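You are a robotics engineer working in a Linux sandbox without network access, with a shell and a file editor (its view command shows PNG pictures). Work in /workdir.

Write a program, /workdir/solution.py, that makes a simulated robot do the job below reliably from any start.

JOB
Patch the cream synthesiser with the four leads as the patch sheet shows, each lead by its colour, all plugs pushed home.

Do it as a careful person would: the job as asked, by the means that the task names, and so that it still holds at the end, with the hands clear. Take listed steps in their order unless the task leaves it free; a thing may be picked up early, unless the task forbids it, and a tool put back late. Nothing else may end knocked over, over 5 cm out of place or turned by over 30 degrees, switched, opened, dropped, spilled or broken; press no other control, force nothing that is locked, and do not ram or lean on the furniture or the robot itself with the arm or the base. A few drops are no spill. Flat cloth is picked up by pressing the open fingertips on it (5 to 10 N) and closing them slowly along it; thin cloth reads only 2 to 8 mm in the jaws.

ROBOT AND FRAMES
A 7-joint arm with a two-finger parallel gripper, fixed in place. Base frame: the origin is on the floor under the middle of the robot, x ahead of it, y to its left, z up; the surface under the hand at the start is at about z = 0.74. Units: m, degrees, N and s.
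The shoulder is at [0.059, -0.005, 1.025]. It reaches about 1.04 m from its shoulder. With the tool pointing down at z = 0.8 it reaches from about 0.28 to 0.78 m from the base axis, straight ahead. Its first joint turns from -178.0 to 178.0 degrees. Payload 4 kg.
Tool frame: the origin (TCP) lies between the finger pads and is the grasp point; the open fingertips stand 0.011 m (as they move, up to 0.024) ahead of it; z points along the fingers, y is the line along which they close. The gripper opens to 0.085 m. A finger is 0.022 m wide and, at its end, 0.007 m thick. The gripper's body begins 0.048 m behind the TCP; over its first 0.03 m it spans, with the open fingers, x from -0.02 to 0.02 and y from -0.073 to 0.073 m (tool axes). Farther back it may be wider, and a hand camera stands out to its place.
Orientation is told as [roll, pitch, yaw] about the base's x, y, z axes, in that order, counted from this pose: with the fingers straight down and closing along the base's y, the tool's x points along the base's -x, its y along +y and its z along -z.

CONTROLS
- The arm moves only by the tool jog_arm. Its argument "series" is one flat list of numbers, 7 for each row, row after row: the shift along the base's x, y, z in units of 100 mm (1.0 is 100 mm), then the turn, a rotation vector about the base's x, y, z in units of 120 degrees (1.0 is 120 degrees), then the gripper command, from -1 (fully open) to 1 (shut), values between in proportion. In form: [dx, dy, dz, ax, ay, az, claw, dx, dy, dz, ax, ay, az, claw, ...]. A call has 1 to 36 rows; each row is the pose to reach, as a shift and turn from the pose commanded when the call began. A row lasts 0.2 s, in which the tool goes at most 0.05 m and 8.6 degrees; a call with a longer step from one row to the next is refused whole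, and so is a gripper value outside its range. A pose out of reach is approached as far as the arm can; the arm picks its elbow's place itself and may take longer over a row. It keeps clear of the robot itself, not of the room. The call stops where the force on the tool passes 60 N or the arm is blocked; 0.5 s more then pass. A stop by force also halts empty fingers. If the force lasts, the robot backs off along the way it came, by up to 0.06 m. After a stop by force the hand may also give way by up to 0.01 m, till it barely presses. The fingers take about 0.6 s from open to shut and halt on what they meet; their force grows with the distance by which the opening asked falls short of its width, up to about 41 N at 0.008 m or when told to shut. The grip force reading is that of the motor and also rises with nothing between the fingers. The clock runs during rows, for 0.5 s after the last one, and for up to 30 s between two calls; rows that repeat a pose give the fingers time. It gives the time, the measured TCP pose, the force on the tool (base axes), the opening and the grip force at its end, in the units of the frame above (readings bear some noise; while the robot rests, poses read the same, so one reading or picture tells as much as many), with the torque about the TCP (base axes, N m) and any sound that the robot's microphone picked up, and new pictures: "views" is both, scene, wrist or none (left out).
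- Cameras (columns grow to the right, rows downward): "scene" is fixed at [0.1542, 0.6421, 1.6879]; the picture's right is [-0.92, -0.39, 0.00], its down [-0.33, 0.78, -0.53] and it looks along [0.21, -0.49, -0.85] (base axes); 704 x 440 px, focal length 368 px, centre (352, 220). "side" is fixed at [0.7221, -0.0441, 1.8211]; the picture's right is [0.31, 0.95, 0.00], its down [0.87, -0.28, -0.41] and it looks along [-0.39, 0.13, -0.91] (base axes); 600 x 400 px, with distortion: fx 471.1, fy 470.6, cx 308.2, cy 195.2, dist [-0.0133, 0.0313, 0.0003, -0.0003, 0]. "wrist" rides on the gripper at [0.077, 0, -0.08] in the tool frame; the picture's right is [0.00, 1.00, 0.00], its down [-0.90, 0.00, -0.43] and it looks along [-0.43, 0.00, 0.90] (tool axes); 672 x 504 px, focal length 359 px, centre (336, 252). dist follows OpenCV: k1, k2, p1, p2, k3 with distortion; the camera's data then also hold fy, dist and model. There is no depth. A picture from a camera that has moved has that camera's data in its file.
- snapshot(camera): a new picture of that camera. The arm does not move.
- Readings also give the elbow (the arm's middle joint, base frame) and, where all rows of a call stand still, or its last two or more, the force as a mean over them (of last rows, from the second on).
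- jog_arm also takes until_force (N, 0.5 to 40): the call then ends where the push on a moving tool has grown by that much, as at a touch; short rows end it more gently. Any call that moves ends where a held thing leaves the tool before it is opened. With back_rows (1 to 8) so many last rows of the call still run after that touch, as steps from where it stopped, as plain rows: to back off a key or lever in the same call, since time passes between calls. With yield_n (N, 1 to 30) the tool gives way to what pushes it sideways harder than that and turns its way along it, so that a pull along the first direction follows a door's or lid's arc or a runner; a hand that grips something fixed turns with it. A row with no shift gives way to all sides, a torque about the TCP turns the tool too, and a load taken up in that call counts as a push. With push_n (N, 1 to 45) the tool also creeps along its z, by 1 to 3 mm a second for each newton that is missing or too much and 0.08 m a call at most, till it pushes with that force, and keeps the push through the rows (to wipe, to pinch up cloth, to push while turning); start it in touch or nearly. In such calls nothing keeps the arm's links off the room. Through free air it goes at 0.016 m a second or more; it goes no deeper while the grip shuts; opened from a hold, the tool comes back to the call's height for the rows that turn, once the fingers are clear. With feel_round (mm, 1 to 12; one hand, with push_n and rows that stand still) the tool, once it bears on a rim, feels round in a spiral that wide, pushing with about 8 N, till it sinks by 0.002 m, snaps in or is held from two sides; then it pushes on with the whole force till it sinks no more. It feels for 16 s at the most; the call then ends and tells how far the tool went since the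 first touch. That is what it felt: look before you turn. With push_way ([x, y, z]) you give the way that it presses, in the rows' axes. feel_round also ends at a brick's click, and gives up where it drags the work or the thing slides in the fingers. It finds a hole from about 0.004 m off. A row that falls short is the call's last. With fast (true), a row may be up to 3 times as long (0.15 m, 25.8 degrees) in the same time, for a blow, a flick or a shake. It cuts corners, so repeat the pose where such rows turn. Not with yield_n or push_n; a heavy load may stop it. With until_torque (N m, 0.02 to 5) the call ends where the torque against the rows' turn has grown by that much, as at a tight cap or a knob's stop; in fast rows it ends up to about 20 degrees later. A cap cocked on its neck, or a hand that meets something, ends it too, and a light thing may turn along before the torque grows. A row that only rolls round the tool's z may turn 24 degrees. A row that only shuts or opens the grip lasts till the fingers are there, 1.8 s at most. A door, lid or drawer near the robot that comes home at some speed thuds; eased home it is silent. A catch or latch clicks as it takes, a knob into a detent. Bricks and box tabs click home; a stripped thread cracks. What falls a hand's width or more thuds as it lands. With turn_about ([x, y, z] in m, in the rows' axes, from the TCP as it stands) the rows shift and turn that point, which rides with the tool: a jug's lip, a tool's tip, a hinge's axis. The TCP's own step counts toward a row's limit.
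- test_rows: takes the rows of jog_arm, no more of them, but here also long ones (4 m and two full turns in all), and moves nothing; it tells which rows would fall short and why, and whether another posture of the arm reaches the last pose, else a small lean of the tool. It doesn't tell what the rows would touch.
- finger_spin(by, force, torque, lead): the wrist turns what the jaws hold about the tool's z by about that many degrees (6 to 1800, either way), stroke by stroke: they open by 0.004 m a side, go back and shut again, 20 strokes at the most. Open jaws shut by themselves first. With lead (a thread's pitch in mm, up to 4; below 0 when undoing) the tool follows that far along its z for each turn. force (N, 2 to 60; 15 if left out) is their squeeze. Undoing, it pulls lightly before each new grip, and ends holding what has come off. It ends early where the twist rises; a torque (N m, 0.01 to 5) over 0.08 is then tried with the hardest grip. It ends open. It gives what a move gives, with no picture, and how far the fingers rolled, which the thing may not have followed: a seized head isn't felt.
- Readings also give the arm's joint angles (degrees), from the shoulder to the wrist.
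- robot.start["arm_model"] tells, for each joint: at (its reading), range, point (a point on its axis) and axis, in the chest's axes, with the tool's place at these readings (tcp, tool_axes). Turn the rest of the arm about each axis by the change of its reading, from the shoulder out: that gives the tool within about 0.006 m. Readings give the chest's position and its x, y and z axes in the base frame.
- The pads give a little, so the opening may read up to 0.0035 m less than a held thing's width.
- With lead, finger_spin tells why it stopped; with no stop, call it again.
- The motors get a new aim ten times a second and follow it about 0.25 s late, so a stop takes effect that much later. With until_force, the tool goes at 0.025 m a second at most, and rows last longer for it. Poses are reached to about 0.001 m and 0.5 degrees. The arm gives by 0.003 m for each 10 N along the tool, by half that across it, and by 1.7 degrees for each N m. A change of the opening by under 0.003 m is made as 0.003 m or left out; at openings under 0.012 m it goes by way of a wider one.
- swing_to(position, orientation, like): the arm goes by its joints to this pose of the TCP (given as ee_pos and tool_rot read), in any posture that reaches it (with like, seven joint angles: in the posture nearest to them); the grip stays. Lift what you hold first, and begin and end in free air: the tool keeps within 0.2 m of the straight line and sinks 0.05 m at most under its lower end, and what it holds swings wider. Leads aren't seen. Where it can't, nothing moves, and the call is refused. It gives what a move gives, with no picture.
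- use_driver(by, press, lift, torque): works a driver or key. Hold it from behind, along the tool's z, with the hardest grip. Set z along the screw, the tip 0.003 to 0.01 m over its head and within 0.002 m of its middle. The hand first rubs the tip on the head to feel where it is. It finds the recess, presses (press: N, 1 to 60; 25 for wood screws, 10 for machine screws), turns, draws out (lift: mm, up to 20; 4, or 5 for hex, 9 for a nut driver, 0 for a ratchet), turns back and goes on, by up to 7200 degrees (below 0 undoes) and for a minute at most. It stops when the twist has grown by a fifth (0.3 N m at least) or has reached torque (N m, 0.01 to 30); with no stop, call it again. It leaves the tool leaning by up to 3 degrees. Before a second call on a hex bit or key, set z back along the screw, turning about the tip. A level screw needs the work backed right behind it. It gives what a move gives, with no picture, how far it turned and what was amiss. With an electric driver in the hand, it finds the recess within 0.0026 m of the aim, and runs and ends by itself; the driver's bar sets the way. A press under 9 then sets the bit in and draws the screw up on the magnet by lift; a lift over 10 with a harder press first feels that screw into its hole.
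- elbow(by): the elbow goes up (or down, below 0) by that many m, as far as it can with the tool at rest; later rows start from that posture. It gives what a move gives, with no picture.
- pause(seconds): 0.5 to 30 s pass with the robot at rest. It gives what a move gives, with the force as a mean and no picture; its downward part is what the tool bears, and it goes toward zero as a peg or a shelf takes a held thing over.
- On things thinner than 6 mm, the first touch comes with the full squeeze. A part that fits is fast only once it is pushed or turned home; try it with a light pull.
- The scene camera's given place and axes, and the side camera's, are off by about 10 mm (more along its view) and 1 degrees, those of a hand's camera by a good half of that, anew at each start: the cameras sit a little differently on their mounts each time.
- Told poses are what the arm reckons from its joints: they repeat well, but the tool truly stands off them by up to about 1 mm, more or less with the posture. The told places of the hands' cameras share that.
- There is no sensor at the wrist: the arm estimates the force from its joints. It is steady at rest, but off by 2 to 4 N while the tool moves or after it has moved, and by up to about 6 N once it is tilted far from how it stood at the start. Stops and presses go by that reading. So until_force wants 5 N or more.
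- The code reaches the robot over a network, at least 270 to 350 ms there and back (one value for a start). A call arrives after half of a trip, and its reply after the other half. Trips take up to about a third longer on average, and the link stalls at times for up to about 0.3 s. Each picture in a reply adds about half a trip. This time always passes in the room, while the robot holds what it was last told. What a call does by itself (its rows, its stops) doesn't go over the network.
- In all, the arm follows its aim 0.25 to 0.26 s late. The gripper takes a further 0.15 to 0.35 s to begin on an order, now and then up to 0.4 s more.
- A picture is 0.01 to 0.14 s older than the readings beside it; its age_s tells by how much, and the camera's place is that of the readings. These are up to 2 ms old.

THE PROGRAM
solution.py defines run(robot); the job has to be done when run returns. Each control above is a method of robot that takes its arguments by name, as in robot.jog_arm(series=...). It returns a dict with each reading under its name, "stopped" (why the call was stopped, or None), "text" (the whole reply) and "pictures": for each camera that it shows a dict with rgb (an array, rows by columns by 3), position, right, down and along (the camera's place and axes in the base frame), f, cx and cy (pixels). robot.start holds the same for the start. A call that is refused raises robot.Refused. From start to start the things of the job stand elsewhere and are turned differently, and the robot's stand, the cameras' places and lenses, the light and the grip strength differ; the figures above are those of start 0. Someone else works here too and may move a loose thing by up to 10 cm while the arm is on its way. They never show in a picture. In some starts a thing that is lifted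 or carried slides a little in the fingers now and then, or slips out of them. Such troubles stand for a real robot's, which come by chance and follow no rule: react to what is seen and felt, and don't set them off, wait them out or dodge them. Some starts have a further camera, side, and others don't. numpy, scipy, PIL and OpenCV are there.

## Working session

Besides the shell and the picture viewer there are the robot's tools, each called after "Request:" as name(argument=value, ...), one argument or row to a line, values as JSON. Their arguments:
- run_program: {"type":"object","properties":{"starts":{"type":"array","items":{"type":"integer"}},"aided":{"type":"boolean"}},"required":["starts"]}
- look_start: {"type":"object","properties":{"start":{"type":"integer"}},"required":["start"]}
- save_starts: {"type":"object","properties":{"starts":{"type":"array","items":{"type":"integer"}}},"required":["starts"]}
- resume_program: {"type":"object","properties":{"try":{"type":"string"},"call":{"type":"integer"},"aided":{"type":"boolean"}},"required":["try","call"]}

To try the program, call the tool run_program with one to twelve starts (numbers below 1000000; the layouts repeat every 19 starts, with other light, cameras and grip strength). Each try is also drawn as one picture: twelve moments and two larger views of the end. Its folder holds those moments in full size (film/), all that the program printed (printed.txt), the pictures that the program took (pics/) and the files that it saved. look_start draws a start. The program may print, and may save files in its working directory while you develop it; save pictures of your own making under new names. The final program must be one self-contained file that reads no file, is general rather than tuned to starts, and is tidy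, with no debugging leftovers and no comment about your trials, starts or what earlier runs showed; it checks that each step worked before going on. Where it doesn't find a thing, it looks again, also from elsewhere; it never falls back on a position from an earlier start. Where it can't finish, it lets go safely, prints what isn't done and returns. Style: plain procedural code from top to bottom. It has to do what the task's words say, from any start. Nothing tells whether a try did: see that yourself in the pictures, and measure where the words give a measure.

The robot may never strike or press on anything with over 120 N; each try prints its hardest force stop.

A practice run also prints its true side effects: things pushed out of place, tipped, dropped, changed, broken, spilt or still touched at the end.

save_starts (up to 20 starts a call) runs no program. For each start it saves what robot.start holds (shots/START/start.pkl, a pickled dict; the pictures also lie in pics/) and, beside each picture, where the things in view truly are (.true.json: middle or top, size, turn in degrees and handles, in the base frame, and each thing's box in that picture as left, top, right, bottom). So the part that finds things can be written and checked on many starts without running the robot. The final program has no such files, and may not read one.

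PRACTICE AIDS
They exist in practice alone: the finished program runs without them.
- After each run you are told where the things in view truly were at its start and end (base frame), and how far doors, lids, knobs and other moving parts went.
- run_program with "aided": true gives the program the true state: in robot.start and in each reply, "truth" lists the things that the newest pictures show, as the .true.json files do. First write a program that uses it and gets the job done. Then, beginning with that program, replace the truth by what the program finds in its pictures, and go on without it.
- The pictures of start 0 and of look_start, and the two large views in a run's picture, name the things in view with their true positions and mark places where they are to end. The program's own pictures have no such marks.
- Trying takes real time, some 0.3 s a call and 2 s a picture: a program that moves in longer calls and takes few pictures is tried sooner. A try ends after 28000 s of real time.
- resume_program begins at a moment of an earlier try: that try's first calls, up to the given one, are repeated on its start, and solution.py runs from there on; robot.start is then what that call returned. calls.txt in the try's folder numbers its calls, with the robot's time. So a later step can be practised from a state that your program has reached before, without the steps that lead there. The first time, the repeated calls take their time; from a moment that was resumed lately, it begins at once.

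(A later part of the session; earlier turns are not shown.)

```bash
cd /workdir && cat src/j_plan.py src/l_main.py src/z_debug.py
```

```text
# ---------------------------------------------------------------- planning grips

def grip(tilt_deg, flip=False, roll_deg=0, way=MIDDLE, depth=0.0055, opening=OPENING):
    """A grip in the plug's frame, so far from its tip: the fingers lean toward the tip and reach past the axis."""
    tilt, roll = np.radians([tilt_deg, roll_deg])
    R = turn([roll, 0, 0]) @ turn([0, -tilt, 0]) @ np.diag([-1.0, 1.0, -1.0] if flip else [1.0, -1.0, -1.0])
    p = turn([roll, 0, 0]) @ [-way, 0, 0.011 * abs(np.sin(tilt)) - depth] - 0.024 * R[:, 2]
    cost = (OPENING - opening) * 100 + abs(roll_deg) / 300 + np.interp(depth, [0.0025, 0.0055, 0.009], [1.0, 0.1, 0.0])
    return SimpleNamespace(p=p, R=R, back=turn([roll, 0, 0]) @ UP, opening=opening, cost=cost,
                           kind=(tilt_deg, flip, roll_deg, way), on_cable=False)


def grips_of(tilts, flips, rolls, ways, cost):
    grips = [grip(tilt, flip, roll, way, depth, opening) for tilt in tilts for flip in flips for roll in rolls
             for way in ways for depth in (0.009, 0.0055, 0.0025) for opening in (OPENING, 0.02)]
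    for g in grips:
        g.cost += cost(g.kind[0], g.kind[3])
    return grips


# A plug can be stood upright only if the fingers lean far. To lay it somewhere else any grip will do,
# but only from one on its barrel with the camera toward its tip can the hand lean over without letting go.
PLUGGING_GRIPS = grips_of((40, 46, 50, 55, 60, 66), [False],
                          (0, 10, -10, 25, -25, 45, -45, 70, -70, 100, -100, 140, -140, 180),
                          [MIDDLE], lambda tilt, way: abs(tilt - 57) / 20)
LEANING_GRIPS = grips_of(range(-45, 46, 15), [False], (0, 10, -10, 25, -25, 45, -45, 70, -70), (MIDDLE, 0.037),
                         lambda tilt, way: abs(tilt - 20) / 120 + (MIDDLE - way) * 50)
MOVING_GRIPS = grips_of(range(-45, 61, 15), (False, True), (0, 10, -10, 30, -30, 60, -60), (MIDDLE, 0.036, 0.017),
                        lambda tilt, way: abs(tilt) / 90 + (MIDDLE - way) * 50)


def cable_grips(plug):
    """Grips from above on the cable behind a plug; level is the same grip once the plug lies on the table."""
    course, sure = trace_cable(plug.pics, plug.colour, plug.tip - PLUG_LENGTH * plug.axis, -plug.axis, 0.18)
    frame, flat, grips = plug_frame(plug.axis), plug_frame(unit(plug.axis * [1, 1, 0] + 1e-6)), []
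    for k in range(2, len(course) - 1):
        if sure[k] < 0.4 or sure[:k].mean() < 0.4:
            continue
        along = plug_frame(unit((course[k - 1] - course[k + 1]) * [1, 1, 0] + 1e-6))
        p = np.r_[course[k, :2], max(course[k, 2] - 0.01, support(course[k]) + 0.002) + 0.024]
        for flip in (False, True):
            R = along @ grip(0, flip).R
            level = SimpleNamespace(p=flat.T @ (p - plug.tip) * [1, 1, 0] + 0.02 * UP, R=flat.T @ R)
            grips.append(SimpleNamespace(p=frame.T @ (p - plug.tip), R=frame.T @ R, back=frame.T @ UP, opening=OPENING,
                                         cost=0.05 * abs(k - 5), kind=(k, flip), on_cable=True, level=level))
    return grips


def grip_poses(grips, tip, axis):
    frame = plug_frame(axis)
    return np.array([g.p for g in grips]) @ frame.T + tip, frame @ np.array([g.R for g in grips])


def cable_cost(p, R, opening, cables):
    """For rows of tool poses: a cost for cables under the fingertips or between them."""
    points = np.concatenate([finger_points(gap) for gap in (opening, 0.019)])
    placed = points[points[:, 2] > 0.01] @ R.transpose(0, 2, 1) + p[:, None]
    low = ramp(W.room.fixed[cell(placed)] - placed[..., 2], -0.011, -0.007)
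    return 3.0 * (low * (cables[cell(placed)] > 0)).max(1)


def retry_cost(p, R):
    """For rows of tool poses: a cost for being near grips that were tried in vain."""
    return sum(2.0 * (np.linalg.norm(p - at, axis=1) < 0.02) * ((R * axes).sum((1, 2)) > 2.9) for at, axes in W.tried)


def cables_beside(plug, on_cable):
    """The map of all leads without the part that is to be gripped."""
    own = np.full(MAP.shape[:2], on_cable, np.float32)
    raise_bar(own, plug.tip - 0.03 * plug.axis, plug.tip - 0.075 * plug.axis, 0.014, 1)
    return np.max([W.cables[c] * (own == 0 if c == plug.colour else 1) for c in COLOURS], 0)


def rate_grips(grips, plug):
    """The grips that the hand and the arm can take on a plug, as (cost, grip, posture over it)."""
    if not grips:
        return []
    p, R = grip_poses(grips, plug.tip, plug.axis)
    cost, cables = np.array([g.cost for g in grips]) + retry_cost(p, R), cables_beside(plug, grips[0].on_cable)
    for opening in {g.opening for g in grips}:
        rows = np.flatnonzero([g.opening == opening for g in grips])
        cost[rows] += np.where(hand_room(p[rows], R[rows], opening) > FLOOR_GAP, 0, np.inf)
        rows = rows[np.isfinite(cost[rows])]
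        cost[rows] += cable_cost(p[rows], R[rows], opening, cables)
        cost[rows] += np.where(hand_room(p[rows], R[rows], opening + 0.004) > 0, 0, 0.7)
    best_of_kind = {grips[k].kind: k for k in np.argsort(-cost) if np.isfinite(cost[k])}
    free = np.array(sorted(best_of_kind.values(), key=lambda k: cost[k])[:70], int)
    row, q = postures(p[free], R[free])
    row = free[row]
    over, reached = inverse(p[row] + HOVER * UP, R[row], q, rounds=8, ease=False)
    good = reached & (arm_room(q) > 0) & (abs(over - q).max(1) < 0.6)
    cost = cost[row] + (strain(q) + strain(over)) / 2 + effort(over, W.q) / 5 + 8 * sinking(W.room.wires, p[row], R[row])
    return sorted([(cost[k], grips[row[k]], over[k]) for k in np.flatnonzero(good)], key=lambda option: option[0])


def hold_of(g, colour):
    """A gripped plug in the tool's frame."""
    return plug_at(colour, -g.R.T @ g.p - MIDDLE * g.R[0], g.R[0])


def upright(hold, azimuth):
    """The tool's axes when the held plug points down and the wrist leans toward the azimuth."""
    lean = unit(hold.axis * hold.axis[2] - UP)
    return (np.c_[-UP, heading(azimuth), np.cross(-UP, heading(azimuth))]
            @ np.c_[hold.axis, lean, np.cross(hold.axis, lean)].T)


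def rate_pluggings(hold, socket, start):
    """The ways to push a held plug into a socket, as (cost, posture over the socket)."""
    azimuths = np.radians(np.r_[0:360:15])
    R = np.array([upright(hold, azimuth) for azimuth in azimuths])
    p = socket_point(socket) - PIN * UP - R @ hold.tip
    palm = height_over(W.room.palm, PALM, p, R)
    free = np.flatnonzero(hand_room(p, R, OPENING + 0.004) > 0)
    row, q = postures(p[free], R[free])
    row = free[row]
    over, reached = inverse(p[row] + (PIN + AIM_HEIGHT) * UP, R[row], q, rounds=8, ease=False)
    away, left = inverse(p[row] - 0.04 * R[row, :, 2] + 0.03 * UP, R[row], q, rounds=8, ease=False)
    good = reached & left & (arm_room(q) > 0.005) & (np.maximum(abs(over - q), abs(away - q)).max(1) < 0.6)
    cost = 30 * np.maximum(0, 0.02 - palm) + 12 * sinking(W.room.wires, p, R, PALM)
    for anchor in anchors(hold.colour):
        cost += 0.6 * ramp(-R[:, :, 2] @ unit((anchor - socket_point(socket)) * [1, 1, 0] + 1e-6), 0.1, 0.55)
    cost = cost[row] + strain(q) + strain(over) + effort(over, start)
    return sorted([(cost[k], over[k]) for k in np.flatnonzero(good)], key=lambda option: option[0])


def nearest_socket(plug):
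    return min(free_sockets(plug.colour), key=lambda socket: np.linalg.norm(socket_point(socket) - plug.middle))


def plan_plugging(plug):
    """Ways to take a loose plug straight to its socket."""
    socket = nearest_socket(plug)
    return [SimpleNamespace(cost=cost + more / 2, plug=plug, grip=g, q=q, there=None, socket=socket)
            for cost, g, q in rate_grips(PLUGGING_GRIPS, plug)[:8]
            for more, _ in rate_pluggings(hold_of(g, plug.colour), socket, q)[:1]]


def resting_places(plug, least_way):
    """Poses on the bare table or the panel in which the hand could lean over a plug, as (cost, tip, axis).

    With a least way the plug is to be left there: it has to go that far, and it would spring back from a turn.
    """
    floor = MAP + support(MAP)[..., None] * UP
    on_panel = (off_synth(MAP) < 0) & (least_way == 0)
    taken = (W.room.fingers > floor[..., 2] + 0.002) | (((W.bare == 0) | (off_synth(MAP) < 0.004)) & ~on_panel)
    taken = taken.astype(np.uint8)
    others = np.max([W.cables[colour] for colour in COLOURS if colour != plug.colour], 0)
    shut = widen(taken, 0.03) | widen(others, 0.024)
    middles = floor[::10, ::10][shut[::10, ::10] == 0] + BARREL_RADIUS * UP
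    middles, axes = np.repeat(middles, 24, 0), np.tile([heading(a) for a in np.radians(np.r_[0:360:15])], (len(middles), 1))
    tips, way = middles + MIDDLE * axes, np.linalg.norm(middles - plug.middle, axis=1)
    cost = 4 * way + 25 * np.maximum(0, least_way - way)
    cost += (1.2 if least_way else 0.6) * np.arccos(np.clip(axes @ plug.axis, -1, 1))
    cost += 0.3 * widen(W.cables[plug.colour], 0.02)[cell(middles)] + 3 * widen(taken, 0.012)[cell(tips)]
    cost += 0.3 * widen(taken, 0.05)[cell(middles)] + 0.5 * on_panel[cell(middles)]
    cost += 30 * np.maximum(0, 0.08 - slack(plug.colour, tips - PLUG_LENGTH * axes))
    g = grip(55)
    frames = np.stack([axes, np.cross(UP, axes), np.tile(UP, (len(axes), 1))], 2)
    p, R = tips + frames @ g.p, frames @ g.R
    reach, cost = np.linalg.norm(p - 0.31 * R[:, :, 2] - W.arm.points[1], axis=1), cost + retry_cost(p, R)
    order = np.array([k for k in np.argsort(cost) if 0.33 < reach[k] < 0.68][:2500], int)
    order = order[hand_room(p[order] + 0.002 * UP, R[order], 0.04) > 0][:150]
    row, q = postures(p[order], R[order])
    row, best = order[row], {}
    total = cost[row] + strain(q) / 2 + 9 * (arm_room(q) < 0.01) + 8 * sinking(W.room.wires, p[row], R[row])
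    for k in np.argsort(total):
        best.setdefault(row[k], (total[k], tips[row[k]], axes[row[k]]))
    return list(best.values())[:40]


def poses_at(g, places):
    return [np.concatenate(k) for k in zip(*(grip_poses([g], tip, axis) for _, tip, axis in places))]


def plan_moving(plug, grips, lean):
    """Ways to lay a plug in a better place and, if asked, to lean the hand over there and take it to its socket."""
    options, plans, socket, more = rate_grips(grips, plug), [], None, 0.0
    places = resting_places(plug, 0 if lean else 0.07 + 0.02 * W.moves[plug.colour]) if options else []
    if places and lean:
        socket = nearest_socket(plug)
        more = min([cost for cost, _ in rate_pluggings(hold_of(grip(55), plug.colour), socket, options[0][2])] + [np.inf])
    for cost, g, q in options[:8] if places and more < np.inf else []:
        p, R = poses_at(g.level if g.on_cable else grip(*g.kind[:2], 0, g.kind[3]), places)
        row, there = postures(p + HOVER * UP, R)
        down, reached = inverse(p[row], R[row], there, rounds=8, ease=False)
        good = reached & (hand_room(p[row], R[row], OPENING) > 0) & (arm_room(down) > 0)
        total = cost + more / 2 + np.array([places[k][0] for k in row]) + strain(there) / 2 + effort(there, q) / 2
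        if lean:
            p, R = poses_at(grip(55), places)
            leant, reached = inverse(p[row], R[row], down, rounds=20, ease=False)
            good &= reached & (leant[:, 5] * down[:, 5] > 0.06) & (arm_room(leant) > 0)
            total += strain(leant) / 2 + np.maximum(0, abs(leant - down).max(1) - 1.0)
        plans += [SimpleNamespace(cost=total[k], plug=plug, grip=g, q=q, there=there[k], socket=socket)
                  for k in np.flatnonzero(good)]
    return plans


def plan_next(plugs):
    """The best next step for a lead, or None. A plug close by the synthesiser goes first, lest it be pushed closer."""
    best = None
    for surcharge, planner in ((0.0, plan_plugging),
                               (0.5, lambda plug: plan_moving(plug, LEANING_GRIPS, True)),
                               (3.5, lambda plug: plan_moving(plug, MOVING_GRIPS, False)),
                               (4.5, lambda plug: plan_moving(plug, cable_grips(plug), False))):
        for plug in plugs if best is None or best.cost > surcharge + 1.5 else []:
            update_room([other for other in W.loose if other is not plug], plug.colour)
            for plan in planner(plug):
                plan.cost += surcharge + sum(ramp(-abs(off_synth(other.middle)), -0.09, -0.04)
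                                             for other in plugs if other is not plug)
                best = plan if best is None or plan.cost < best.cost else best
    return best


# ---------------------------------------------------------------- the job

def begin(robot):
    W.robot, W.snapped, W.opening = robot, False, OPENING
    W.table, W.mount, W.synth, W.sheet, W.hold = 0.74, np.zeros(6), None, None, None
    W.seated, W.unsnapped, W.courses, W.last_seen, W.loose, W.tried = {}, set(), {}, {}, [], []
    W.moves = {colour: 0 for colour in COLOURS}
    W.cables = {colour: np.zeros(MAP.shape[:2], np.uint8) for colour in COLOURS}
    W.clutter = np.where(MAP[..., 0] > 0.62, 0.28, 0.08)
    read_arm(robot.start)
    note(robot.start)
    update_room()
    glide(np.r_[W.p[:2], max(W.p[2], 1.1)])


def get_to_know_the_table():
    """Find the synthesiser, read the sheet and map the table. Gives what went wrong, or None."""
    whole = locate_synth()
    if whole is None:
        return "the synthesiser wasn't found"
    W.wood = wood_colour(whole)
    if not find_patch():
        return "the patch sheet couldn't be read"
    for _ in range(3):
        map_table(whole)
        update_room()
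        feel_panel()
        measured = W.synth if measure_synth() else None
        whole = locate_synth() or whole
        if measured is not None and apart(W.synth, measured) < 0.015:
            break
    else:
        return "the synthesiser's sockets couldn't be measured"
    W.synth = measured
    map_table(whole)
    map_cables([whole])
    for colour in COLOURS:
        spots = [on_level(whole, pixel, W.table) for pixel in thick_spots(whole, colour)]
        spots = [spot for spot in spots if W.bare[cell(spot)]][:2]
        if spots:
            W.last_seen[colour] = np.mean([s for s in spots if np.linalg.norm(s - spots[0]) < 0.1], 0)
    trace('known', W.synth, W.mount, W.patch, W.last_seen)
    return None


def patch_lead(colour):
    """Work on a lead till both its plugs are in, or nothing more can be done for it now."""
    for _ in range(6):
        if not free_sockets(colour):
            return
        plugs = survey(colour)
        trace('survey', colour, [(p.middle, p.axis.round(2), round(p.quality, 2)) for p in plugs])
        plan = plan_next(plugs)
        if plan is None:
            trace('NOPLAN')
            return
        trace('plan', plan.cost, plan.grip.kind, plan.grip.opening, plan.there is not None, plan.socket, np.degrees(plan.q).round())
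        carry_out(plan)
        look_over()


def patch_all():
    """Patch the leads, the nearest first, then check them and do over what is amiss. Gives what is left undone."""
    order = sorted(COLOURS, key=lambda c: off_synth(W.last_seen[c]) if c in W.last_seen else 1.0)
    for _ in range(4):
        for colour in order:
            patch_lead(colour)
        proud = inspect()
        if not proud and len(W.seated) == 2 * len(COLOURS):
            return []
        for socket in proud:
            push_again(socket)
            look_over()
    return ([f"a {colour} plug isn't in its socket" for colour in COLOURS for _ in free_sockets(colour)]
            + [f"a {W.seated[socket]} plug isn't pushed home" for socket in inspect()])


def run(robot):
    begin(robot)
    trouble = get_to_know_the_table()
    undone = [trouble] if trouble else patch_all()
    overview()
    print("Not done: " + "; ".join(undone) if undone else "All four leads are patched.")


# DEBUG
import pickle, traceback, os
np.set_printoptions(suppress=True, precision=4, linewidth=250)
LOG = []
class Spy:
    def __init__(s, robot):
        s.r = robot; s.start = robot.start; s.Refused = robot.Refused; s.n = 0; s.t = 0; s.truth = None
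    def __getattr__(s, name):
        def call(**k):
            try: r = getattr(s.r, name)(**k)
            except s.Refused as e:
                trace('REFUSED', name, e); raise
            s.n += 1; s.t = r.get('time_s', s.t)
            if r.get('truth') and r.get('pictures'): s.truth = r['truth']
            if name == 'snapshot': LOG.append(dict(n=s.n, tcp=W.p, tool=W.R, gap=W.gap, q=W.q, truth=r.get('truth'), W=state()))
            if any('reach' in x for x in r): trace('SHORT', name, [x for x in r if 'reach' in x])
            if 'heard' in r['text'] or (r.get('stopped') and 'until_force' not in k): trace('TEXT', r.get('stopped'), r['text'].partition('heard')[2][:80])
            return r
        return call
def state():
    import copy
    return copy.deepcopy({k: v for k, v in vars(W).items() if k in ('table', 'mount', 'synth', 'sheet', 'seated', 'wood', 'patch', 'last_seen', 'hold', 'unsnapped', 'courses', 'moves')})
def dump(name):
    pickle.dump({k: v for k, v in vars(W).items() if k not in ('robot', 'room')}, open(name, 'wb'))
def trace(tag, *a, pic=False):
    if pic: W.robot.snapshot(camera='wrist')
    with open('trace.txt', 'a') as f: print(W.robot.n, round(W.robot.t), tag, *[round(x, 4) if isinstance(x, float) else x for x in a], file=f)
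    if tag == 'survey':
        import gzip
        d = {k: v for k, v in vars(W).items() if k not in ('robot', 'room')}
        d['loose'] = [SimpleNamespace(**{k: v for k, v in vars(p).items() if k != 'pics'}) for p in W.loose]
        pickle.dump(d, gzip.open('W%03d.pkl.gz' % W.robot.n, 'wb', 1))
_run = run
def run(robot):
    try: _run(Spy(robot))
    except Exception:
        trace('CRASH', traceback.format_exc()); print('CRASH')
    pickle.dump(LOG, open('log.pkl', 'wb'))
```

```bash
cd /workdir && cat src/h_plug.py
```

```text
# ---------------------------------------------------------------- finding plugs

def ramp(value, low, high):
    return np.clip((value - low) / (high - low), 0, 1)


def colour_map(pic, colour):
    """How surely each pixel shows a lead of this colour, judged against the colour of the table."""
    if colour not in pic:
        rgb = blur(pic["rgb"].astype(np.float32), 0.6)
        a, b = np.moveaxis(chroma(rgb) - W.wood, -1, 0)
        if colour == "red":
            sure = ramp(a - 0.5 * b, 0.3, 0.65)
        elif colour == "yellow":
            sure = ramp(b - 0.7 * abs(a + 0.05), 0.12, 0.45)
        elif colour == "green":
            sure = ramp(-a - 0.5 * np.maximum(b - 0.3, 0), 0.15, 0.42) * ramp(b - 0.6 * a, 0.0, 0.2)
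        else:
            sure = ramp(-a - b, 0.55, 0.95) * ramp(-a, 0.12, 0.28)
        sure = (sure * ramp(rgb.max(2), 12, 30)).astype(np.float32)
        pic[colour] = cv2.morphologyEx(sure, cv2.MORPH_CLOSE, cv2.getStructuringElement(cv2.MORPH_ELLIPSE, (5, 5)))
    return pic[colour]


def cable_map(pic, colour):
    """How surely each pixel shows a thin cable of this colour, judged against what lies round it."""
    rgb, ground = blur(pic["rgb"].astype(np.float32), 0.7), cv2.medianBlur(pic["rgb"], 25)
    tint, ink = chroma(rgb) - chroma(ground), unit(INKS[colour])
    sure = ramp(tint @ ink - 0.7 * abs(tint @ [ink[1], -ink[0]]), 0.04, 0.2) * ramp(rgb.max(2), 15, 40)
    if colour == "blue":
        sure *= (rgb[..., 0] < 0.9 * ground[..., 0]) | (ground[..., 0] < 70)
    return np.where(unhidden(pic) > 0, blur(sure, 1.0), UNSEEN).astype(np.float32)


def unhidden(pic):
    """1 where the fingers don't hide the picture."""
    if "unhidden" not in pic:
        mask = np.ones(pic["rgb"].shape[:2], np.float32)
        points = np.r_[finger_points(pic["gap"]), box_points((-0.016, 0.016), (-0.04, 0.04), (-0.043, -0.031), 0.01)]
        for side in (-1, 1):
            half = points[side * points[:, 1] >= pic["gap"] / 2 - 1e-6]
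            pixels = project(pic, half @ pic["tool"].T + pic["tcp"]).astype(np.int32)
            cv2.fillConvexPoly(mask, cv2.convexHull(pixels), 0.0)
        pic["unhidden"] = cv2.erode(mask, np.ones((5, 5)))
    return pic["unhidden"]


def shades(pic, sigma):
    if sigma not in pic:
        pic[sigma] = blur(np.log(pic["rgb"].astype(np.float32) + 30), sigma)
    return pic[sigma]


def colour_outline():
    """Points on a plug's coloured outline: way from the tip, to the side, round the rim; normal; weight."""
    rows = []
    for side in (-1, 1):
        rows += [(way, side * BARREL_RADIUS, 0, 0, side, 1) for way in np.linspace(PIN + 0.002, BARREL_END - 0.002, 8)]
        rows += [(PIN, side * BARREL_RADIUS * np.cos(a), BARREL_RADIUS * np.sin(a), 1, 0, 1.3) for a in (0.6, 0.8, 0.95)]
        rows += [(BARREL_END, side * 0.0062, -0.003, -1, 0, 0.7)]
        rows += [(way, side * r, 0, 0, side, 0.7) for way, r in ((0.065, 0.0043), (0.069, 0.0034), (0.073, 0.0026))]
    return np.array(rows).T


def edge_strokes():
    """Short strokes on a plug's edges: way from the tip, radius, angle from the camera; then their changes."""
    rows = []
    for first, last, count in (((0.004, 0.003), (0.025, 0.003), 8), ((0.031, 0.00685), (0.059, 0.00625), 10),
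                               ((0.064, 0.0043), (0.0725, 0.0032), 5)):
        slope = (last[1] - first[1]) / (last[0] - first[0])
        rows += [(way, radius, angle, 0.001, 0.001 * slope, 0)
                 for way, radius in np.linspace(first, last, count) for angle in (-1.52, 1.52)]
    for way, radius, angles in ((0.0002, 0.0018, (0.15, 0.5, 0.8)), (0.001, 0.00245, (0.8, 1.0, 1.2)),
                                (PIN, 0.00695, (0.12, 0.36, 0.6, 0.85, 1.1)), (0.0615, 0.0062, (0.15, 0.45, 0.75, 1.0)),
                                (BARREL_END, 0.0045, (0.25, 0.75)), (PLUG_LENGTH, 0.003, (0.3, 0.8, 1.15))):
        rows += [(way, radius, side * angle, 0, 0, 0.1) for angle in angles for side in (-1, 1)]
    return np.array(rows).T


OUTLINE, STROKES = colour_outline(), edge_strokes()


def units(rows):
    return rows / (np.linalg.norm(rows, axis=-1, keepdims=True) + 1e-9)


def colour_score(pics, colour, tips, axes, reach):
    """For rows of plug poses: how well the colour ends within reach of the outline, in the mean over the pictures."""
    way, aside, around, forth, out, weight = OUTLINE[..., None]
    core = np.c_[[0.005, 0.013, 0.036, 0.046, 0.056, 0.066, 0.071]]
    total, seen = 0.0, 0.0
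    for pic in pics:
        colours, clear = colour_map(pic, colour), unhidden(pic)
        sight = units(tips - MIDDLE * axes - camera_pose(pic)[0])
        side = units(np.cross(axes, sight))
        ahead, rim = np.cross(sight, side), np.cross(side, axes)
        rim *= np.sign((rim * ahead).sum(1, keepdims=True))
        points = tips[:, None] - way * axes[:, None] + aside * side[:, None] + around * rim[:, None]
        normals = reach * (forth * ahead[:, None] + out * side[:, None])
        inner, outer = project(pic, points - normals), project(pic, points + normals)
        shown = sample(clear, inner) * weight.T
        middle = project(pic, tips[:, None] - core * axes[:, None])
        wrong = (abs(sample(colours, middle) - (core.T > PIN)) * sample(clear, middle)).sum(1)
        total += ((sample(colours, inner) - sample(colours, outer)) * shown).sum(1) - 1.5 * wrong
        seen += np.maximum(shown.sum(1), 0.6 * weight.sum())
    return total / seen


def edge_score(pics, tips, axes, sigma, hidden=0.0):
    """For rows of plug poses: how well the pictures, blurred by sigma, show edges along the strokes not hidden."""
    strokes, total, seen = STROKES[:, STROKES[0] >= hidden, None], 0.0, 0.0
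    for pic in pics:
        side = units(np.cross(axes, camera_pose(pic)[0] - tips))[:, None]
        toward = np.cross(side, axes[:, None])
        at, on = (project(pic, tips[:, None] - way * axes[:, None] + r * (np.cos(a) * toward + np.sin(a) * side))
                  for way, r, a in (strokes[:3], strokes[:3] + strokes[3:]))
        across = 1.15 * sigma * units((on - at)[..., ::-1] * [1, -1])
        step = np.linalg.norm(sample(shades(pic, sigma), at + across) - sample(shades(pic, sigma), at - across), axis=-1)
        shown = sample(unhidden(pic), at)
        total += (step / (step + 0.25) * shown).sum(1)
        seen += np.maximum(shown.sum(1), 0.6 * shown.shape[1])
    return total / seen


def plug_score(pics, colour, tips, axes, sigma=0.7):
    return edge_score(pics, tips, axes, sigma) + 0.3 * colour_score(pics, colour, tips, axes, 0.0017 * sigma)


def plug_at(colour, middle, axis, quality=0.0):
    return SimpleNamespace(colour=colour, middle=middle, axis=axis, tip=middle + MIDDLE * axis, quality=quality)


def plug_frame(axis, side=None):
    """Axes x along the plug, y level or else toward the given side, and z across both."""
    side = np.cross(UP, axis) + [1e-9, 0, 0] if side is None else side
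    side = unit(side - axis * (side @ axis))
    return np.c_[axis, side, np.cross(axis, side)]


def varied(plug, frame, rows):
    """Tips and axes for rows of three shifts and two leans of a plug, along the axes of the frame."""
    axes = units(plug.axis + rows[:, 3:] @ frame[:, 1:].T)
    return plug.middle + rows[:, :3] @ frame.T + MIDDLE * axes, axes


def climb(score, plug, spread, rounds, side=None):
    """Improve a plug's pose by rounds of sampling that close in on the best score(tips, axes)."""
    rng, frame = np.random.default_rng(0), plug_frame(plug.axis, side)
    x, scatter = np.zeros(5), np.eye(5)
    for _ in range(rounds):
        rows = x + rng.normal(size=(160, 5)) @ np.linalg.cholesky(scatter + 1e-6 * np.eye(5)).T
        best = rows[np.argsort(-score(*varied(plug, frame, rows * spread)))[:16]]
        x, scatter = best.mean(0), 0.4 * scatter + 0.6 * (best - x).T @ (best - x) / len(best)
    tips, axes = varied(plug, frame, x[None] * spread)
    return plug_at(plug.colour, tips[0] - MIDDLE * axes[0], axes[0], score(tips, axes)[0])


def refine_plug(pics, plug):
    """Fit a loose plug finely; one that comes out a little inside what it lies on is raised."""
    plug = climb(lambda *poses: plug_score(pics, plug.colour, *poses), plug, [0.002, 0.002, 0.003, 0.05, 0.2], 16)
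    ends = [(plug.tip - way * plug.axis, r) for way, r in ((0, PIN_RADIUS), (PIN, BARREL_RADIUS), (BARREL_END, BARREL_RADIUS))]
    sunk = max(support(end) + r * np.hypot(*plug.axis[:2]) - end[2] for end, r in ends)
    return plug_at(plug.colour, plug.middle + sunk * (0 < sunk < 0.004) * UP, plug.axis, plug.quality)


def cover(pic, mask, a, b, radius):
    """Zero a rod between two points in a picture-sized mask."""
    ends = project(pic, np.array([a, b])).round().astype(int).clip(-5000, 5000)
    depth = max(((a + b) / 2 - camera_pose(pic)[0]) @ pic["along"], 0.05)
    cv2.line(mask, ends[0].tolist(), ends[1].tolist(), 0.0, int(2 * radius * pic["f"] / depth) + 2)


def thick_spots(pic, colour):
    """Pixels where the colour is as wide as a plug's barrel, the clearest first; seated plugs are left out."""
    colours = colour_map(pic, colour) * unhidden(pic)
    for socket in W.seated:
        cover(pic, colours, socket_point(socket), socket_point(socket) + 0.04 * UP, 0.009)
    width = 0.014 * pic["f"] / (camera_pose(pic)[0][2] - W.table)
    thick = blur(colours, 0.35 * width) - blur(colours, 1.5 * width)
    spots = []
    while len(spots) < 6 and thick.max() > 0.17:
        spots.append(cv2.minMaxLoc(thick)[3])
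        cv2.circle(thick, spots[-1], int(1.5 * width), 0.0, -1)
    return spots


def plug_on_ray(pics, colour, pic, pixel):
    """The plug that fits the pictures best among those whose barrel one of them shows at this pixel, or None."""
    heights, yaws, pitches = (k.reshape(-1, 1) for k in np.meshgrid(
        W.table + BARREL_RADIUS + np.r_[0:0.1:0.0097], np.radians(np.r_[0:360:20]), np.radians([20, 0, -20, -45, -70])))
    middles = on_level(pic, [pixel], heights)
    axes = np.c_[np.cos(pitches) * np.cos(yaws), np.cos(pitches) * np.sin(yaws), np.sin(pitches)]
    k = np.argmax(colour_score(pics, colour, middles + MIDDLE * axes, axes, 0.0035) - 0.05 * abs(pitches[:, 0]))
    rough = [climb(lambda *poses: colour_score(pics, colour, *poses, 0.002), plug_at(colour, middles[k], axis),
                   [0.004, 0.003, 0.005, 0.2, 0.25], 7) for axis in (axes[k], -axes[k])]
    enough = max(0.3, max(plug.quality for plug in rough) - 0.2)
    return max((refine_plug(pics, plug) for plug in rough if plug.quality > enough),
               key=lambda plug: plug.quality, default=None)


def find_plugs(pics, colour):
    """The loose plugs of one colour that the pictures show, the surest first."""
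    plugs = []
    for pic in pics:
        for pixel in thick_spots(pic, colour):
            unexplained = np.ones(pic["rgb"].shape[:2], np.float32)
            for plug in plugs:
                cover(pic, unexplained, plug.tip - 0.034 * plug.axis, plug.tip - 0.068 * plug.axis, 0.007)
            plug = plug_on_ray(pics, colour, pic, pixel) if unexplained[pixel[::-1]] else None
            known = [other.middle for other in plugs] + [socket_point(s) + h * UP for s in W.seated for h in (0.016, 0.03)]
            if (plug is not None and plug.quality > 0.63 and plug.middle[2] > support(plug.middle)
                    and plug.tip[2] > (W.synth[2] if off_synth(plug.tip) < -0.004 else W.table) - 0.004
                    and all(np.linalg.norm(plug.middle - place) > 0.011 for place in known)):
                plug.pics = pics
                plugs.append(plug)
    return sorted(plugs, key=lambda plug: -plug.quality)[:2]


def measure_hold(pic, hold):
    """How the held plug sits in the tool's frame, or None if it isn't seen.

    It may have slid far, but it takes clear edges to depart from the given hold.
    """
    pics, R = [dict(pic, unhidden=np.ones(pic["rgb"].shape[:2], np.float32))], pic["tool"]
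    before = plug_at(hold.colour, pic["tcp"] + R @ hold.middle, R @ hold.axis)
    doubt = 0.003 if hold.quality else 0.005

    def score(tips, axes):
        change = ((tips - before.tip) ** 2).sum(1) + ((0.03 * (axes - before.axis)) ** 2).sum(1)
        return plug_score(pics, hold.colour, tips, axes) - 0.055 * change / (change + doubt**2)

    rows = np.stack(np.meshgrid(np.r_[-0.02:0.021:0.00125], 0, np.r_[-0.009:0.01:0.003], 0, np.r_[-0.48:0.5:0.08]), -1)
    tips, axes = varied(before, plug_frame(before.axis, R[:, 1]), rows.reshape(-1, 5))
    rough = np.argsort(-plug_score(pics, hold.colour, tips, axes, 1.6))[[0, 3, 12]]
    starts = [before] + [plug_at(hold.colour, tips[k] - MIDDLE * axes[k], axes[k]) for k in rough]
    plug = max((climb(score, start, [0.0015, 0.0006, 0.002, 0.006, 0.06], 16, R[:, 1]) for start in starts),
               key=lambda plug: plug.quality)
    trace('hold', plug.quality, R.T @ (plug.tip - pic["tcp"]), np.degrees(np.arcsin(plug.axis @ R[:, 2])))
    hold = plug_at(hold.colour, R.T @ (plug.middle - pic["tcp"]), R.T @ plug.axis, plug.quality)
    barrel = hold.tip - np.c_[np.r_[PIN + 0.003:BARREL_END:0.002]] * hold.axis
    between_pads = ((abs(barrel[:, 0]) < 0.01) & (barrel[:, 2] < 0.024)).any()
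    return hold if hold.quality > 0.53 and between_pads else None


def find_slid(pic, plug):
    """A plug that lies between the loosened fingers, where it may have slid far along them; or None."""
    rows = np.stack(np.meshgrid(np.r_[-0.06:0.03:0.00125], [-0.003, 0, 0.003], 0, np.r_[-0.2:0.21:0.05], 0), -1)
    tips, axes = varied(plug, plug_frame(plug.axis), rows.reshape(-1, 5))
    k = np.argmax(plug_score([pic], plug.colour, tips, axes, 1.6))
    plug = climb(lambda *poses: plug_score([pic], plug.colour, *poses),
                 plug_at(plug.colour, tips[k] - MIDDLE * axes[k], axes[k]), [0.0015, 0.001, 0.0003, 0.03, 0.01], 8)
    return plug if plug.quality > 0.4 else None


def standing_height(pics, socket):
    """How far the plug in a socket stands proud of home, and how well such a plug fits the pictures."""
    shifts = np.stack(np.meshgrid(*[np.r_[-0.001:0.0011:0.0005]] * 2, np.r_[-0.002:0.02:0.0005]), -1).reshape(-1, 3)
    tips, axes = socket_point(socket) + shifts + (NUT - PIN) * UP, np.tile(-UP, (len(shifts), 1))
    score = edge_score(pics, tips, axes, 0.7, PIN)
    return shifts[score.argmax(), 2], score.max()


def trace_cable(pics, colour, start, direction, length):
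    """The course of a cable that leaves start in this direction, and for each of its points how surely it is seen."""
    maps = [cable_map(pic, colour) for pic in pics]
    rng, courses, directions, costs = np.random.default_rng(0), start[None, None], direction[None], np.zeros(1)

    def seen(points):
        return np.array([sample(image, project(pic, points[None]), UNSEEN)[0] for pic, image in zip(pics, maps)])

    for _ in range(int(length / CABLE_STEP)):
        parent = np.arange(20000) % len(courses)
        onward = units(directions[parent] + rng.normal(size=(len(parent), 3)) * rng.choice([0.1, 0.4], (len(parent), 1)))
        points = courses[parent, -1] + CABLE_STEP * onward
        doubt, height = -np.log(0.1 + seen(points)), points[:, 2] - support(points)
        cost = (costs[parent] + 0.5 * (doubt.max(0) + doubt.mean(0)) + 2.5 * (1 - (onward * directions[parent]).sum(1))
                + 3 * height + 300 * np.maximum(0, -height))
        order = np.argsort(cost)
        places = np.rint(np.c_[points / 0.003, onward / 0.6])[order] @ rng.random(6)
        best = order[np.sort(np.unique(places, return_index=True)[1])[:1200]]
        courses = np.concatenate([courses[parent[best]], points[best, None]], 1)
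        directions, costs = onward[best], cost[best]
    return courses[0], seen(courses[0]).min(0)


def wood_colour(pic):
    """The colour of the table, from a band round the synthesiser."""
    u, v = np.meshgrid(np.r_[-0.3:0.3:0.005], np.r_[-0.16:0.12:0.005])
    band = (abs(u) > 0.22) | (v < -0.13)
    pixels = project(pic, synth_point(u, v, -SYNTH_HEIGHT))
    return np.median(chroma(sample(blur(pic["rgb"], 1), pixels))[band & in_picture(pic, pixels)], 0)
```

```bash
cd /workdir && cat src/i_survey.py src/c_synth.py
```

```text
# ---------------------------------------------------------------- looking round

def map_table(pic):
    """From a picture of the whole table: where it is bare, and where coloured heaps lie on it."""
    rgb = sample(blur(pic["rgb"], 1) * unhidden(pic)[..., None], project(pic, MAP + W.table * UP))
    u, v = synth_uv(MAP)
    round_synth = (abs(u) < 0.24) & (abs(v) < 0.16)
    off_wood, light = np.linalg.norm(chroma(rgb) - W.wood, axis=-1), rgb[..., 0]
    wood = (off_wood < 0.18) & (light > 0.62 * np.median(light[round_synth & (off_wood < 0.1)]))
    wood = widen(1 - widen(1 - wood.astype(np.uint8), 0.004), 0.004)
    W.bare = 1 - widen(1 - widen(wood, 0.016), 0.016)
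    heap = (off_wood > 0.25) & (np.linalg.norm(chroma(rgb), axis=-1) > 0.5) & (W.bare == 0) & ~round_synth
    W.clutter = 0.09 * widen(1 - widen(1 - heap.astype(np.uint8), 0.016), 0.024)


def map_cables(pics):
    """Note where leads lie on the table or the panel, as far as all the pictures show it."""
    points = MAP + (support(MAP) + 0.002)[..., None] * UP
    pixels = [project(pic, points) for pic in pics]
    shown = np.min([sample(unhidden(pic), at) for pic, at in zip(pics, pixels)], 0) > 0.5
    for colour in COLOURS:
        marks = [(sample(colour_map(pic, colour), at) > 0.6).astype(np.uint8) for pic, at in zip(pics, pixels)]
        agreed = np.max(marks, 0) & np.min([widen(mark, 0.002) for mark in marks], 0)
        W.cables[colour][shown] = agreed[shown]


def overview(place=(0.54, 0.13)):
    return look_at(np.r_[place, W.table], 0.63, [slanted(np.pi, 6)], np.radians([0, -20, 20]))


def close_views(place, distance=0.25):
    """Two pictures of a place from different sides."""
    directions = [slanted(azimuth, 20) for azimuth in np.radians(np.r_[0:360:45])] + [-UP]
    first = look_at(place, distance, directions)
    if first is None:
        return []
    sight = unit(place - np.array(first["position"]))
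    second = look_at(place, distance, [d for d in directions + [slanted(a, 35) for a in np.r_[0:6.2:0.785]]
                                       if d @ sight < np.cos(np.radians(26))])
    return [first] if second is None else [first, second]


def map_courses(pics):
    """Note where the leads that stand in the panel run, in the synthesiser's frame, and where their loose ends are."""
    for colour in set(W.seated.values()):
        traces = [trace_cable(pics, colour, anchor, UP, CABLE_LENGTH) for anchor in anchors(colour)]
        points = np.concatenate([course[sure > 0.15] for course, sure in traces])
        W.courses[colour] = (*synth_uv(points), points[:, 2] - W.synth[2])
        if len(traces) == 1 and len(pics) == 3 and traces[0][1][-10:].mean() > 0.4:
            W.last_seen[colour] = traces[0][0][-1]


def look_over():
    """Look at the whole panel from three sides, to see where it stands and how high the leads reach."""
    update_room()
    target, tops, pics = synth_point(0, 0.01, 0.04), W.synth[3] + np.radians([90, 70, 110, -90, -70, -110]), []
    bearing = np.arctan2(target[1], target[0])
    for side in (-1, 0, 1) if W.p[1] < W.synth[1] else (1, 0, -1):
        for azimuth, distance in ((85, 0.48), (110, 0.45), (110, 0.38)):
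            azimuths = bearing + np.radians((side * azimuth or 180) + np.array([-10, 10]))
            slants = (22, 27) if side else (26, 33)
            pic = look_at(target, distance, [slanted(a, slant) for a in azimuths for slant in slants], tops)
            if pic is not None:
                pics.append(pic)
                break
    if pics:
        follow_synth(pics)
    if len(pics) >= 2:
        map_courses(pics)
    update_room()
    trace('wires', len(pics), {c: round(float(v[2].max(initial=0)), 3) for c, v in W.courses.items()})


def likely_places(colour):
    """Places to look for a lead's plugs: where they were last, then what wider looks suggest, then all over."""
    if colour in W.last_seen:
        yield W.last_seen[colour]
    for centre in ((0.54, 0.13), (0.5, -0.1), (0.5, 0.4)):
        pic = overview(centre)
        for pixel in [] if pic is None else thick_spots(pic, colour)[:3]:
            place = on_level(pic, pixel, W.table + BARREL_RADIUS)
            if support(on_level(pic, pixel, W.synth[2])) > W.table:
                place = on_level(pic, pixel, W.synth[2] + BARREL_RADIUS)
            if W.room.fixed[cell(place)] < W.synth[2] + 0.05 and np.linalg.norm(place[:2]) < 0.9:
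                yield place
    for u, v in ((0.27, 0), (0, -0.15), (-0.27, 0), (0, 0.12), (0.45, 0), (-0.45, 0)):
        yield synth_point(u, v, -0.04)


def survey(colour):
    """Find the loose plugs of a lead and what lies round them. Gives the plugs of that lead."""
    for place in likely_places(colour):
        for _ in range(2):
            update_room()
            pics = close_views(place)
            if pics and follow_synth(pics):
                update_room()
            plugs = find_plugs(pics, colour) if pics else []
            if not plugs:
                break
            place = np.mean([p.middle for p in plugs if np.linalg.norm(p.middle - plugs[0].middle) < 0.1], 0)
            if all(sample(unhidden(pic), project(pic, plugs[0].tip - np.c_[[0.02, 0.08]] * plugs[0].axis)[None]).min()
                   for pic in pics):
                break
        if plugs:
            W.last_seen[colour] = place
            W.loose = plugs + [p for other in COLOURS if other != colour and free_sockets(other)
                               for p in find_plugs(pics, other)]
            map_cables(pics)
            return plugs
    return []


def feel_panel():
    """Touch the panel between its sockets with the shut fingers, which gives its height and the table's."""
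    set_fingers(0.0)
    R = np.array([turn(yaw * UP) @ TOOL_DOWN for yaw in np.radians(np.r_[0:360:30])])
    q = postures(np.tile(synth_point(0, -0.02, 0.024 + 0.04), (len(R), 1)), R)[1]
    if len(q) and travel(q[np.argmin(strain(q) + effort(q, W.q))]):
        felt = touch_down(0.025, step=0.005) or touch_down(0.03)
        if felt and abs(W.p[2] - 0.024 - W.synth[2]) < 0.012:
            W.synth[2] = W.p[2] - 0.024
            W.table = W.synth[2] - SYNTH_HEIGHT
        jog(0.1 * UP)
    set_fingers(OPENING)


def locate_synth():
    """Find the synthesiser from high above. Gives the picture, or None."""
    for centre in ((0.54, 0.13), (0.5, -0.05), (0.5, 0.3), (0.62, 0.13)):
        pic = overview(centre)
        fit, pose = (0, None) if pic is None else search_synth(pic)
        if fit > 0.4:
            W.synth = pose
            return pic
    return None


def measure_synth():
    """Look at the holes from all round, to measure the synthesiser's place and the camera's mount."""
    pics, W.mount = [], np.zeros(6)
    rounds = ([(0, 20, 0.26), (70, 40, 0.2), (140, 15, 0.24), (0, 42, 0.18), (-70, 40, 0.2), (-140, 15, 0.24)],
              [(35, 25, 0.22), (105, 25, 0.28), (-35, 25, 0.22), (-105, 25, 0.28)])
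    for views in rounds:
        for azimuth, slant, distance in views:
            side = W.synth[3] + np.radians(90 + azimuth)
            pic = look_at(synth_point(0, -0.02), distance, [slanted(side, slant)], side + np.radians([0, -15, 15]))
            pics += [] if pic is None else [pic]
        if pics and calibrate(pics):
            W.print = panel_print(pics, 0)
            return True
    return False


def inspect():
    """Look at the standing plugs from low down. Forgets those that are gone, and gives those that stand proud."""
    pics = []
    for slants, distance in (((45, 52), 0.33), ((35, 40), 0.3)):
        for u, side in ((0.04, -30), (0, -90), (-0.04, -150), (-0.04, 170), (0.04, 10)) if len(pics) < 3 else ():
            directions = [slanted(W.synth[3] + np.radians(side + k), slant) for k in (-15, 0, 15) for slant in slants]
            pic = look_at(synth_point(u, -0.02, 0.02), distance, directions)
            pics += [] if pic is None else [pic]
    if not pics:
        return list(W.unsnapped)
    follow_synth(pics)
    trace('inspect', len(pics), [(s, *np.round(standing_height(pics, s), 4)) for s in W.seated])
    proud = []
    for socket, colour in list(W.seated.items()):
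        height, fit = standing_height(pics, socket)
        del W.seated[socket]
        if fit < 0.48 and sum(socket in find_holes(pic, 0.002, 0.003) for pic in pics) >= min(2, len(pics)):
            continue
        W.seated[socket] = colour
        if fit > 0.48 and height > 0.0035 or socket in W.unsnapped and (fit < 0.48 or height > 0.0015):
            proud.append(socket)
    return proud


def find_patch():
    """Look at the sheet till it has been read."""
    target = synth_point(0, 0.28, 0.07)
    for aside, distance in ((0, 0.48), (0, 0.45), (0.15, 0.5), (-0.15, 0.5), (0, 0.38)):
        front = W.synth[3] - np.pi / 2
        pic = look_at(target + aside * heading(W.synth[3]), distance, [slanted(front, slant) for slant in (26, 32)],
                      front + np.radians([180, 160, 200]))
        if pic is not None:
            pose = search_sheet(pic)
            patch = read_sheet(pic, pose)
            if patch:
                W.sheet, W.patch = pose, patch
                return True
            if np.linalg.norm(pose[:3] - target) < 0.25:
                target = pose[:3]
    return False


# ---------------------------------------------------------------- finding the synthesiser

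def search_synth(pic):
    """Match a drawing of the panel, its dark cheeks and its knobs. Gives the score and the pose."""
    step, z = 0.003, W.table + SYNTH_HEIGHT
    grid = level_grid(np.array([0.5, 0.1, z]), 0.55, 0.75, step)
    grey = log_grey(pic)
    image = sample(grey, project(pic, grid), float(np.median(grey)))
    image = blur(image, 0.8) - blur(image, 6)
    local = level_grid(np.zeros(3), 0.219, 0.219, step)
    best = (0.0, None)
    for yaw in np.radians(np.arange(-180, 180, 2.5)):
        u, v = local @ heading(yaw), local @ heading(yaw + np.pi / 2)
        drawing = np.zeros(u.shape, np.float32)
        body = (abs(u) < SYNTH_HALF[0] + 0.002) & (abs(v) < SYNTH_HALF[1])
        drawing[body] = 0.25
        drawing[body & (abs(u) > 0.174)] = -1.0
        for ku, kv in KNOBS:
            drawing[np.hypot(u - ku, v - kv) < 0.011] = -1.5
        score = cv2.matchTemplate(image, blur(drawing, 1.2) - blur(drawing, 6), cv2.TM_CCORR)
        _, top, _, (j, i) = cv2.minMaxLoc(score)
        if top > best[0]:
            n = len(local)
            near = (abs(u) < SYNTH_HALF[0] + 0.01) & (abs(v) < SYNTH_HALF[1])
            fit = np.corrcoef(image[i:i + n, j:j + n][near], (blur(drawing, 1.2) - blur(drawing, 6))[near])[0, 1]
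            best = (top, fit, np.r_[grid[i + n // 2, j + n // 2], yaw])
    return best[1:]


HOLE_STEP = 0.0004


def hole_response(image):
    """How much each place of a flattened picture looks like a dark hole in a lighter nut."""
    grid = level_grid(np.zeros(3), 0.0064, 0.0064, HOLE_STEP)
    r, angle = np.hypot(grid[..., 0], grid[..., 1]), np.arctan2(grid[..., 1], grid[..., 0])
    disc, ring = np.clip((0.0037 - r) / 0.0006, 0, 1), np.clip((0.001 - abs(r - 0.0048)) / 0.0004, 0, 1)
    sides = []
    for side in np.arange(6) * np.pi / 3:
        part = np.maximum(0, np.cos(angle - side)) ** 2
        kernel = ring * part / (ring * part).sum() - disc * part / (disc * part).sum()
        sides.append(cv2.filter2D(image, -1, kernel.astype(np.float32)))
    return np.min(sides, 0), np.mean(sides, 0)


def peak(response):
    """The place of the highest value, finer than the grid, or None where it lies on the border."""
    i, j = np.unravel_index(response.argmax(), response.shape)
    if not (0 < i < response.shape[0] - 1 and 0 < j < response.shape[1] - 1):
        return None
    lines = (response[i - 1:i + 2, j], response[i, j - 1:j + 2])
    return np.array([i, j]) + [(c - a) / (2 * (2 * b - a - c) + 1e-9) for a, b, c in lines]


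def find_holes(pic, shift, slack):
    """Pixels of the free sockets, if all lie within shift of their places and each within slack more."""
    grey, half, n = log_grey(pic), shift + slack + 0.0064, int(round(slack / HOLE_STEP))
    local = level_grid(np.zeros(3), half, half, HOLE_STEP)
    found = {}
    for socket in SOCKETS:
        pixels = project(pic, local + socket_point(socket) + NUT * UP)
        if socket not in W.seated and in_picture(pic, pixels[len(local) // 2, len(local) // 2], 4):
            found[socket] = hole_response(sample(grey, pixels, float(grey.max())))
    if not found:
        return {}
    total = sum(np.clip(cv2.dilate(least, np.ones((n, n))), 0, 0.4) for least, _ in found.values())
    total = blur(total, 2)[16 + n:-16 - n, 16 + n:-16 - n]
    i, j = np.array(np.unravel_index(total.argmax(), total.shape)) + 16
    holes = {}
    for socket, (least, mean) in found.items():
        window = np.s_[i:i + 2 * n + 1, j:j + 2 * n + 1]
        at = peak((mean + np.minimum(0, least - 0.5 * mean))[window])
        if at is not None and least[window][tuple(np.rint(at).astype(int))] > 0.12:
            holes[socket] = project(pic, socket_point(socket) + local[i, j] + np.r_[at * HOLE_STEP, NUT])
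    return holes


def fit_synth(pics, holes, with_mount):
    """Fit the synthesiser's place on the table, and if asked the camera's mount, to the holes. Gives their misses."""
    def misses(x):
        return np.concatenate([
            (on_level(pic, np.array(list(seen.values())), x[2] + NUT, x[4:])
             - synth_point(*np.array([SOCKETS[s] for s in seen]).T, synth=x[:4]))[:, :2]
            for pic, seen in zip(pics, holes) if seen])

    start = np.r_[W.synth, W.mount]
    free = [0, 1, 3] + [4, 5, 6, 7, 8, 9] * with_mount
    spread = np.array([0.1, 0.1, 0.0, 0.2, 0.01, 0.01, 0.015, 0.015, 0.015, 0.015])[free]

    def filled(y):
        x = start.copy()
        x[free] += y * spread
        return x

    fit = least_squares(lambda y: np.r_[misses(filled(y)).ravel() / 0.0003, y], np.zeros(len(free)), loss="soft_l1")
    x = filled(fit.x)
    W.synth, W.mount = x[:4], x[4:]
    return np.linalg.norm(misses(x), axis=1)


def calibrate(pics):
    """Measure the camera's mount and the synthesiser's pose from pictures of its holes."""
    for count, shift, slack in ((1, 0.024, 0.006), (len(pics), 0.02, 0.005), (len(pics), 0.002, 0.003)):
        holes = [find_holes(pic, shift, slack) for pic in pics[:count]]
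        if not any(holes):
            return False
        misses = fit_synth(pics, holes, True)
    return sum(len(seen) >= 4 for seen in holes) >= 3 and np.median(misses) < 0.0006


PRINT_STEP, PRINT_RANGE = 0.0015, 0.126


def panel_print(pics, border):
    """The dark marks that the pictures show at the panel's level, on a grid in the synthesiser's frame."""
    grid = level_grid(np.zeros(3), SYNTH_HALF[0] + border, SYNTH_HALF[1] + border, PRINT_STEP)
    points, total, count = synth_point(grid[..., 0], grid[..., 1]), 0.0, 0.0
    for pic in pics:
        pixels, sight = project(pic, points), points - camera_pose(pic)[0]
        seen = sample(unhidden(pic), pixels) * (-sight[..., 2] / (sight**2).sum(-1) > 1.1).astype(np.float32)
        grey = sample(blur(log_grey(pic), 0.6), pixels)
        total += np.clip(blur(grey * seen, 3) / (blur(seen, 3) + 1e-3) - blur(grey, 0.5), -0.15, 0.15) * (seen > 0.99)
        count += seen
    return (total / np.maximum(count, 1)).astype(np.float32)


def match_print(pics):
    """The pose near the known one at which the panel's print fits the pictures best, and how well it does.

    The print repeats from column to column, so the known pose is favoured over those that fit about as well.
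    """
    image, options = panel_print(pics, PRINT_RANGE), []
    for yaw in np.radians(np.r_[-24:25:1.5]):
        rotation = cv2.getRotationMatrix2D((np.array(W.print.shape[::-1]) - 1) / 2, np.degrees(yaw), 1)
        score = cv2.matchTemplate(image, cv2.warpAffine(W.print, rotation, W.print.shape[::-1]), cv2.TM_CCORR)
        for margin in (0, len(score) // 2 - 3):
            _, top, _, at = cv2.minMaxLoc(score[margin:len(score) - margin, margin:len(score) - margin])
            place = synth_point(*((np.array(at[::-1]) + margin) * PRINT_STEP - PRINT_RANGE))
            options.append((np.r_[place, W.synth[3] + yaw], top / (W.print**2).sum()))
    return max(options, key=lambda option: option[1] * (1.4 if apart(option[0], W.synth) < 0.007 else 1))


def follow_synth(pics):
    """Follow the synthesiser if the pictures show that it has been moved. Tells whether it was."""
    before, (pose, fit) = W.synth, match_print(pics)
    if fit < 0.16:
        return False
    W.synth = pose
    holes = [find_holes(pic, 0.005, 0.003) for pic in pics]
    measured = sum(map(len, holes)) >= 5 and np.median(fit_synth(pics, holes, False)) < 0.001
    if not measured:
        W.synth = pose
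    if apart(W.synth, before) < (0.002 if measured and fit > 0.3 else 0.007):
        W.synth = before
        return False
    trace('MOVED', fit, measured, W.synth - before)
    return True
```

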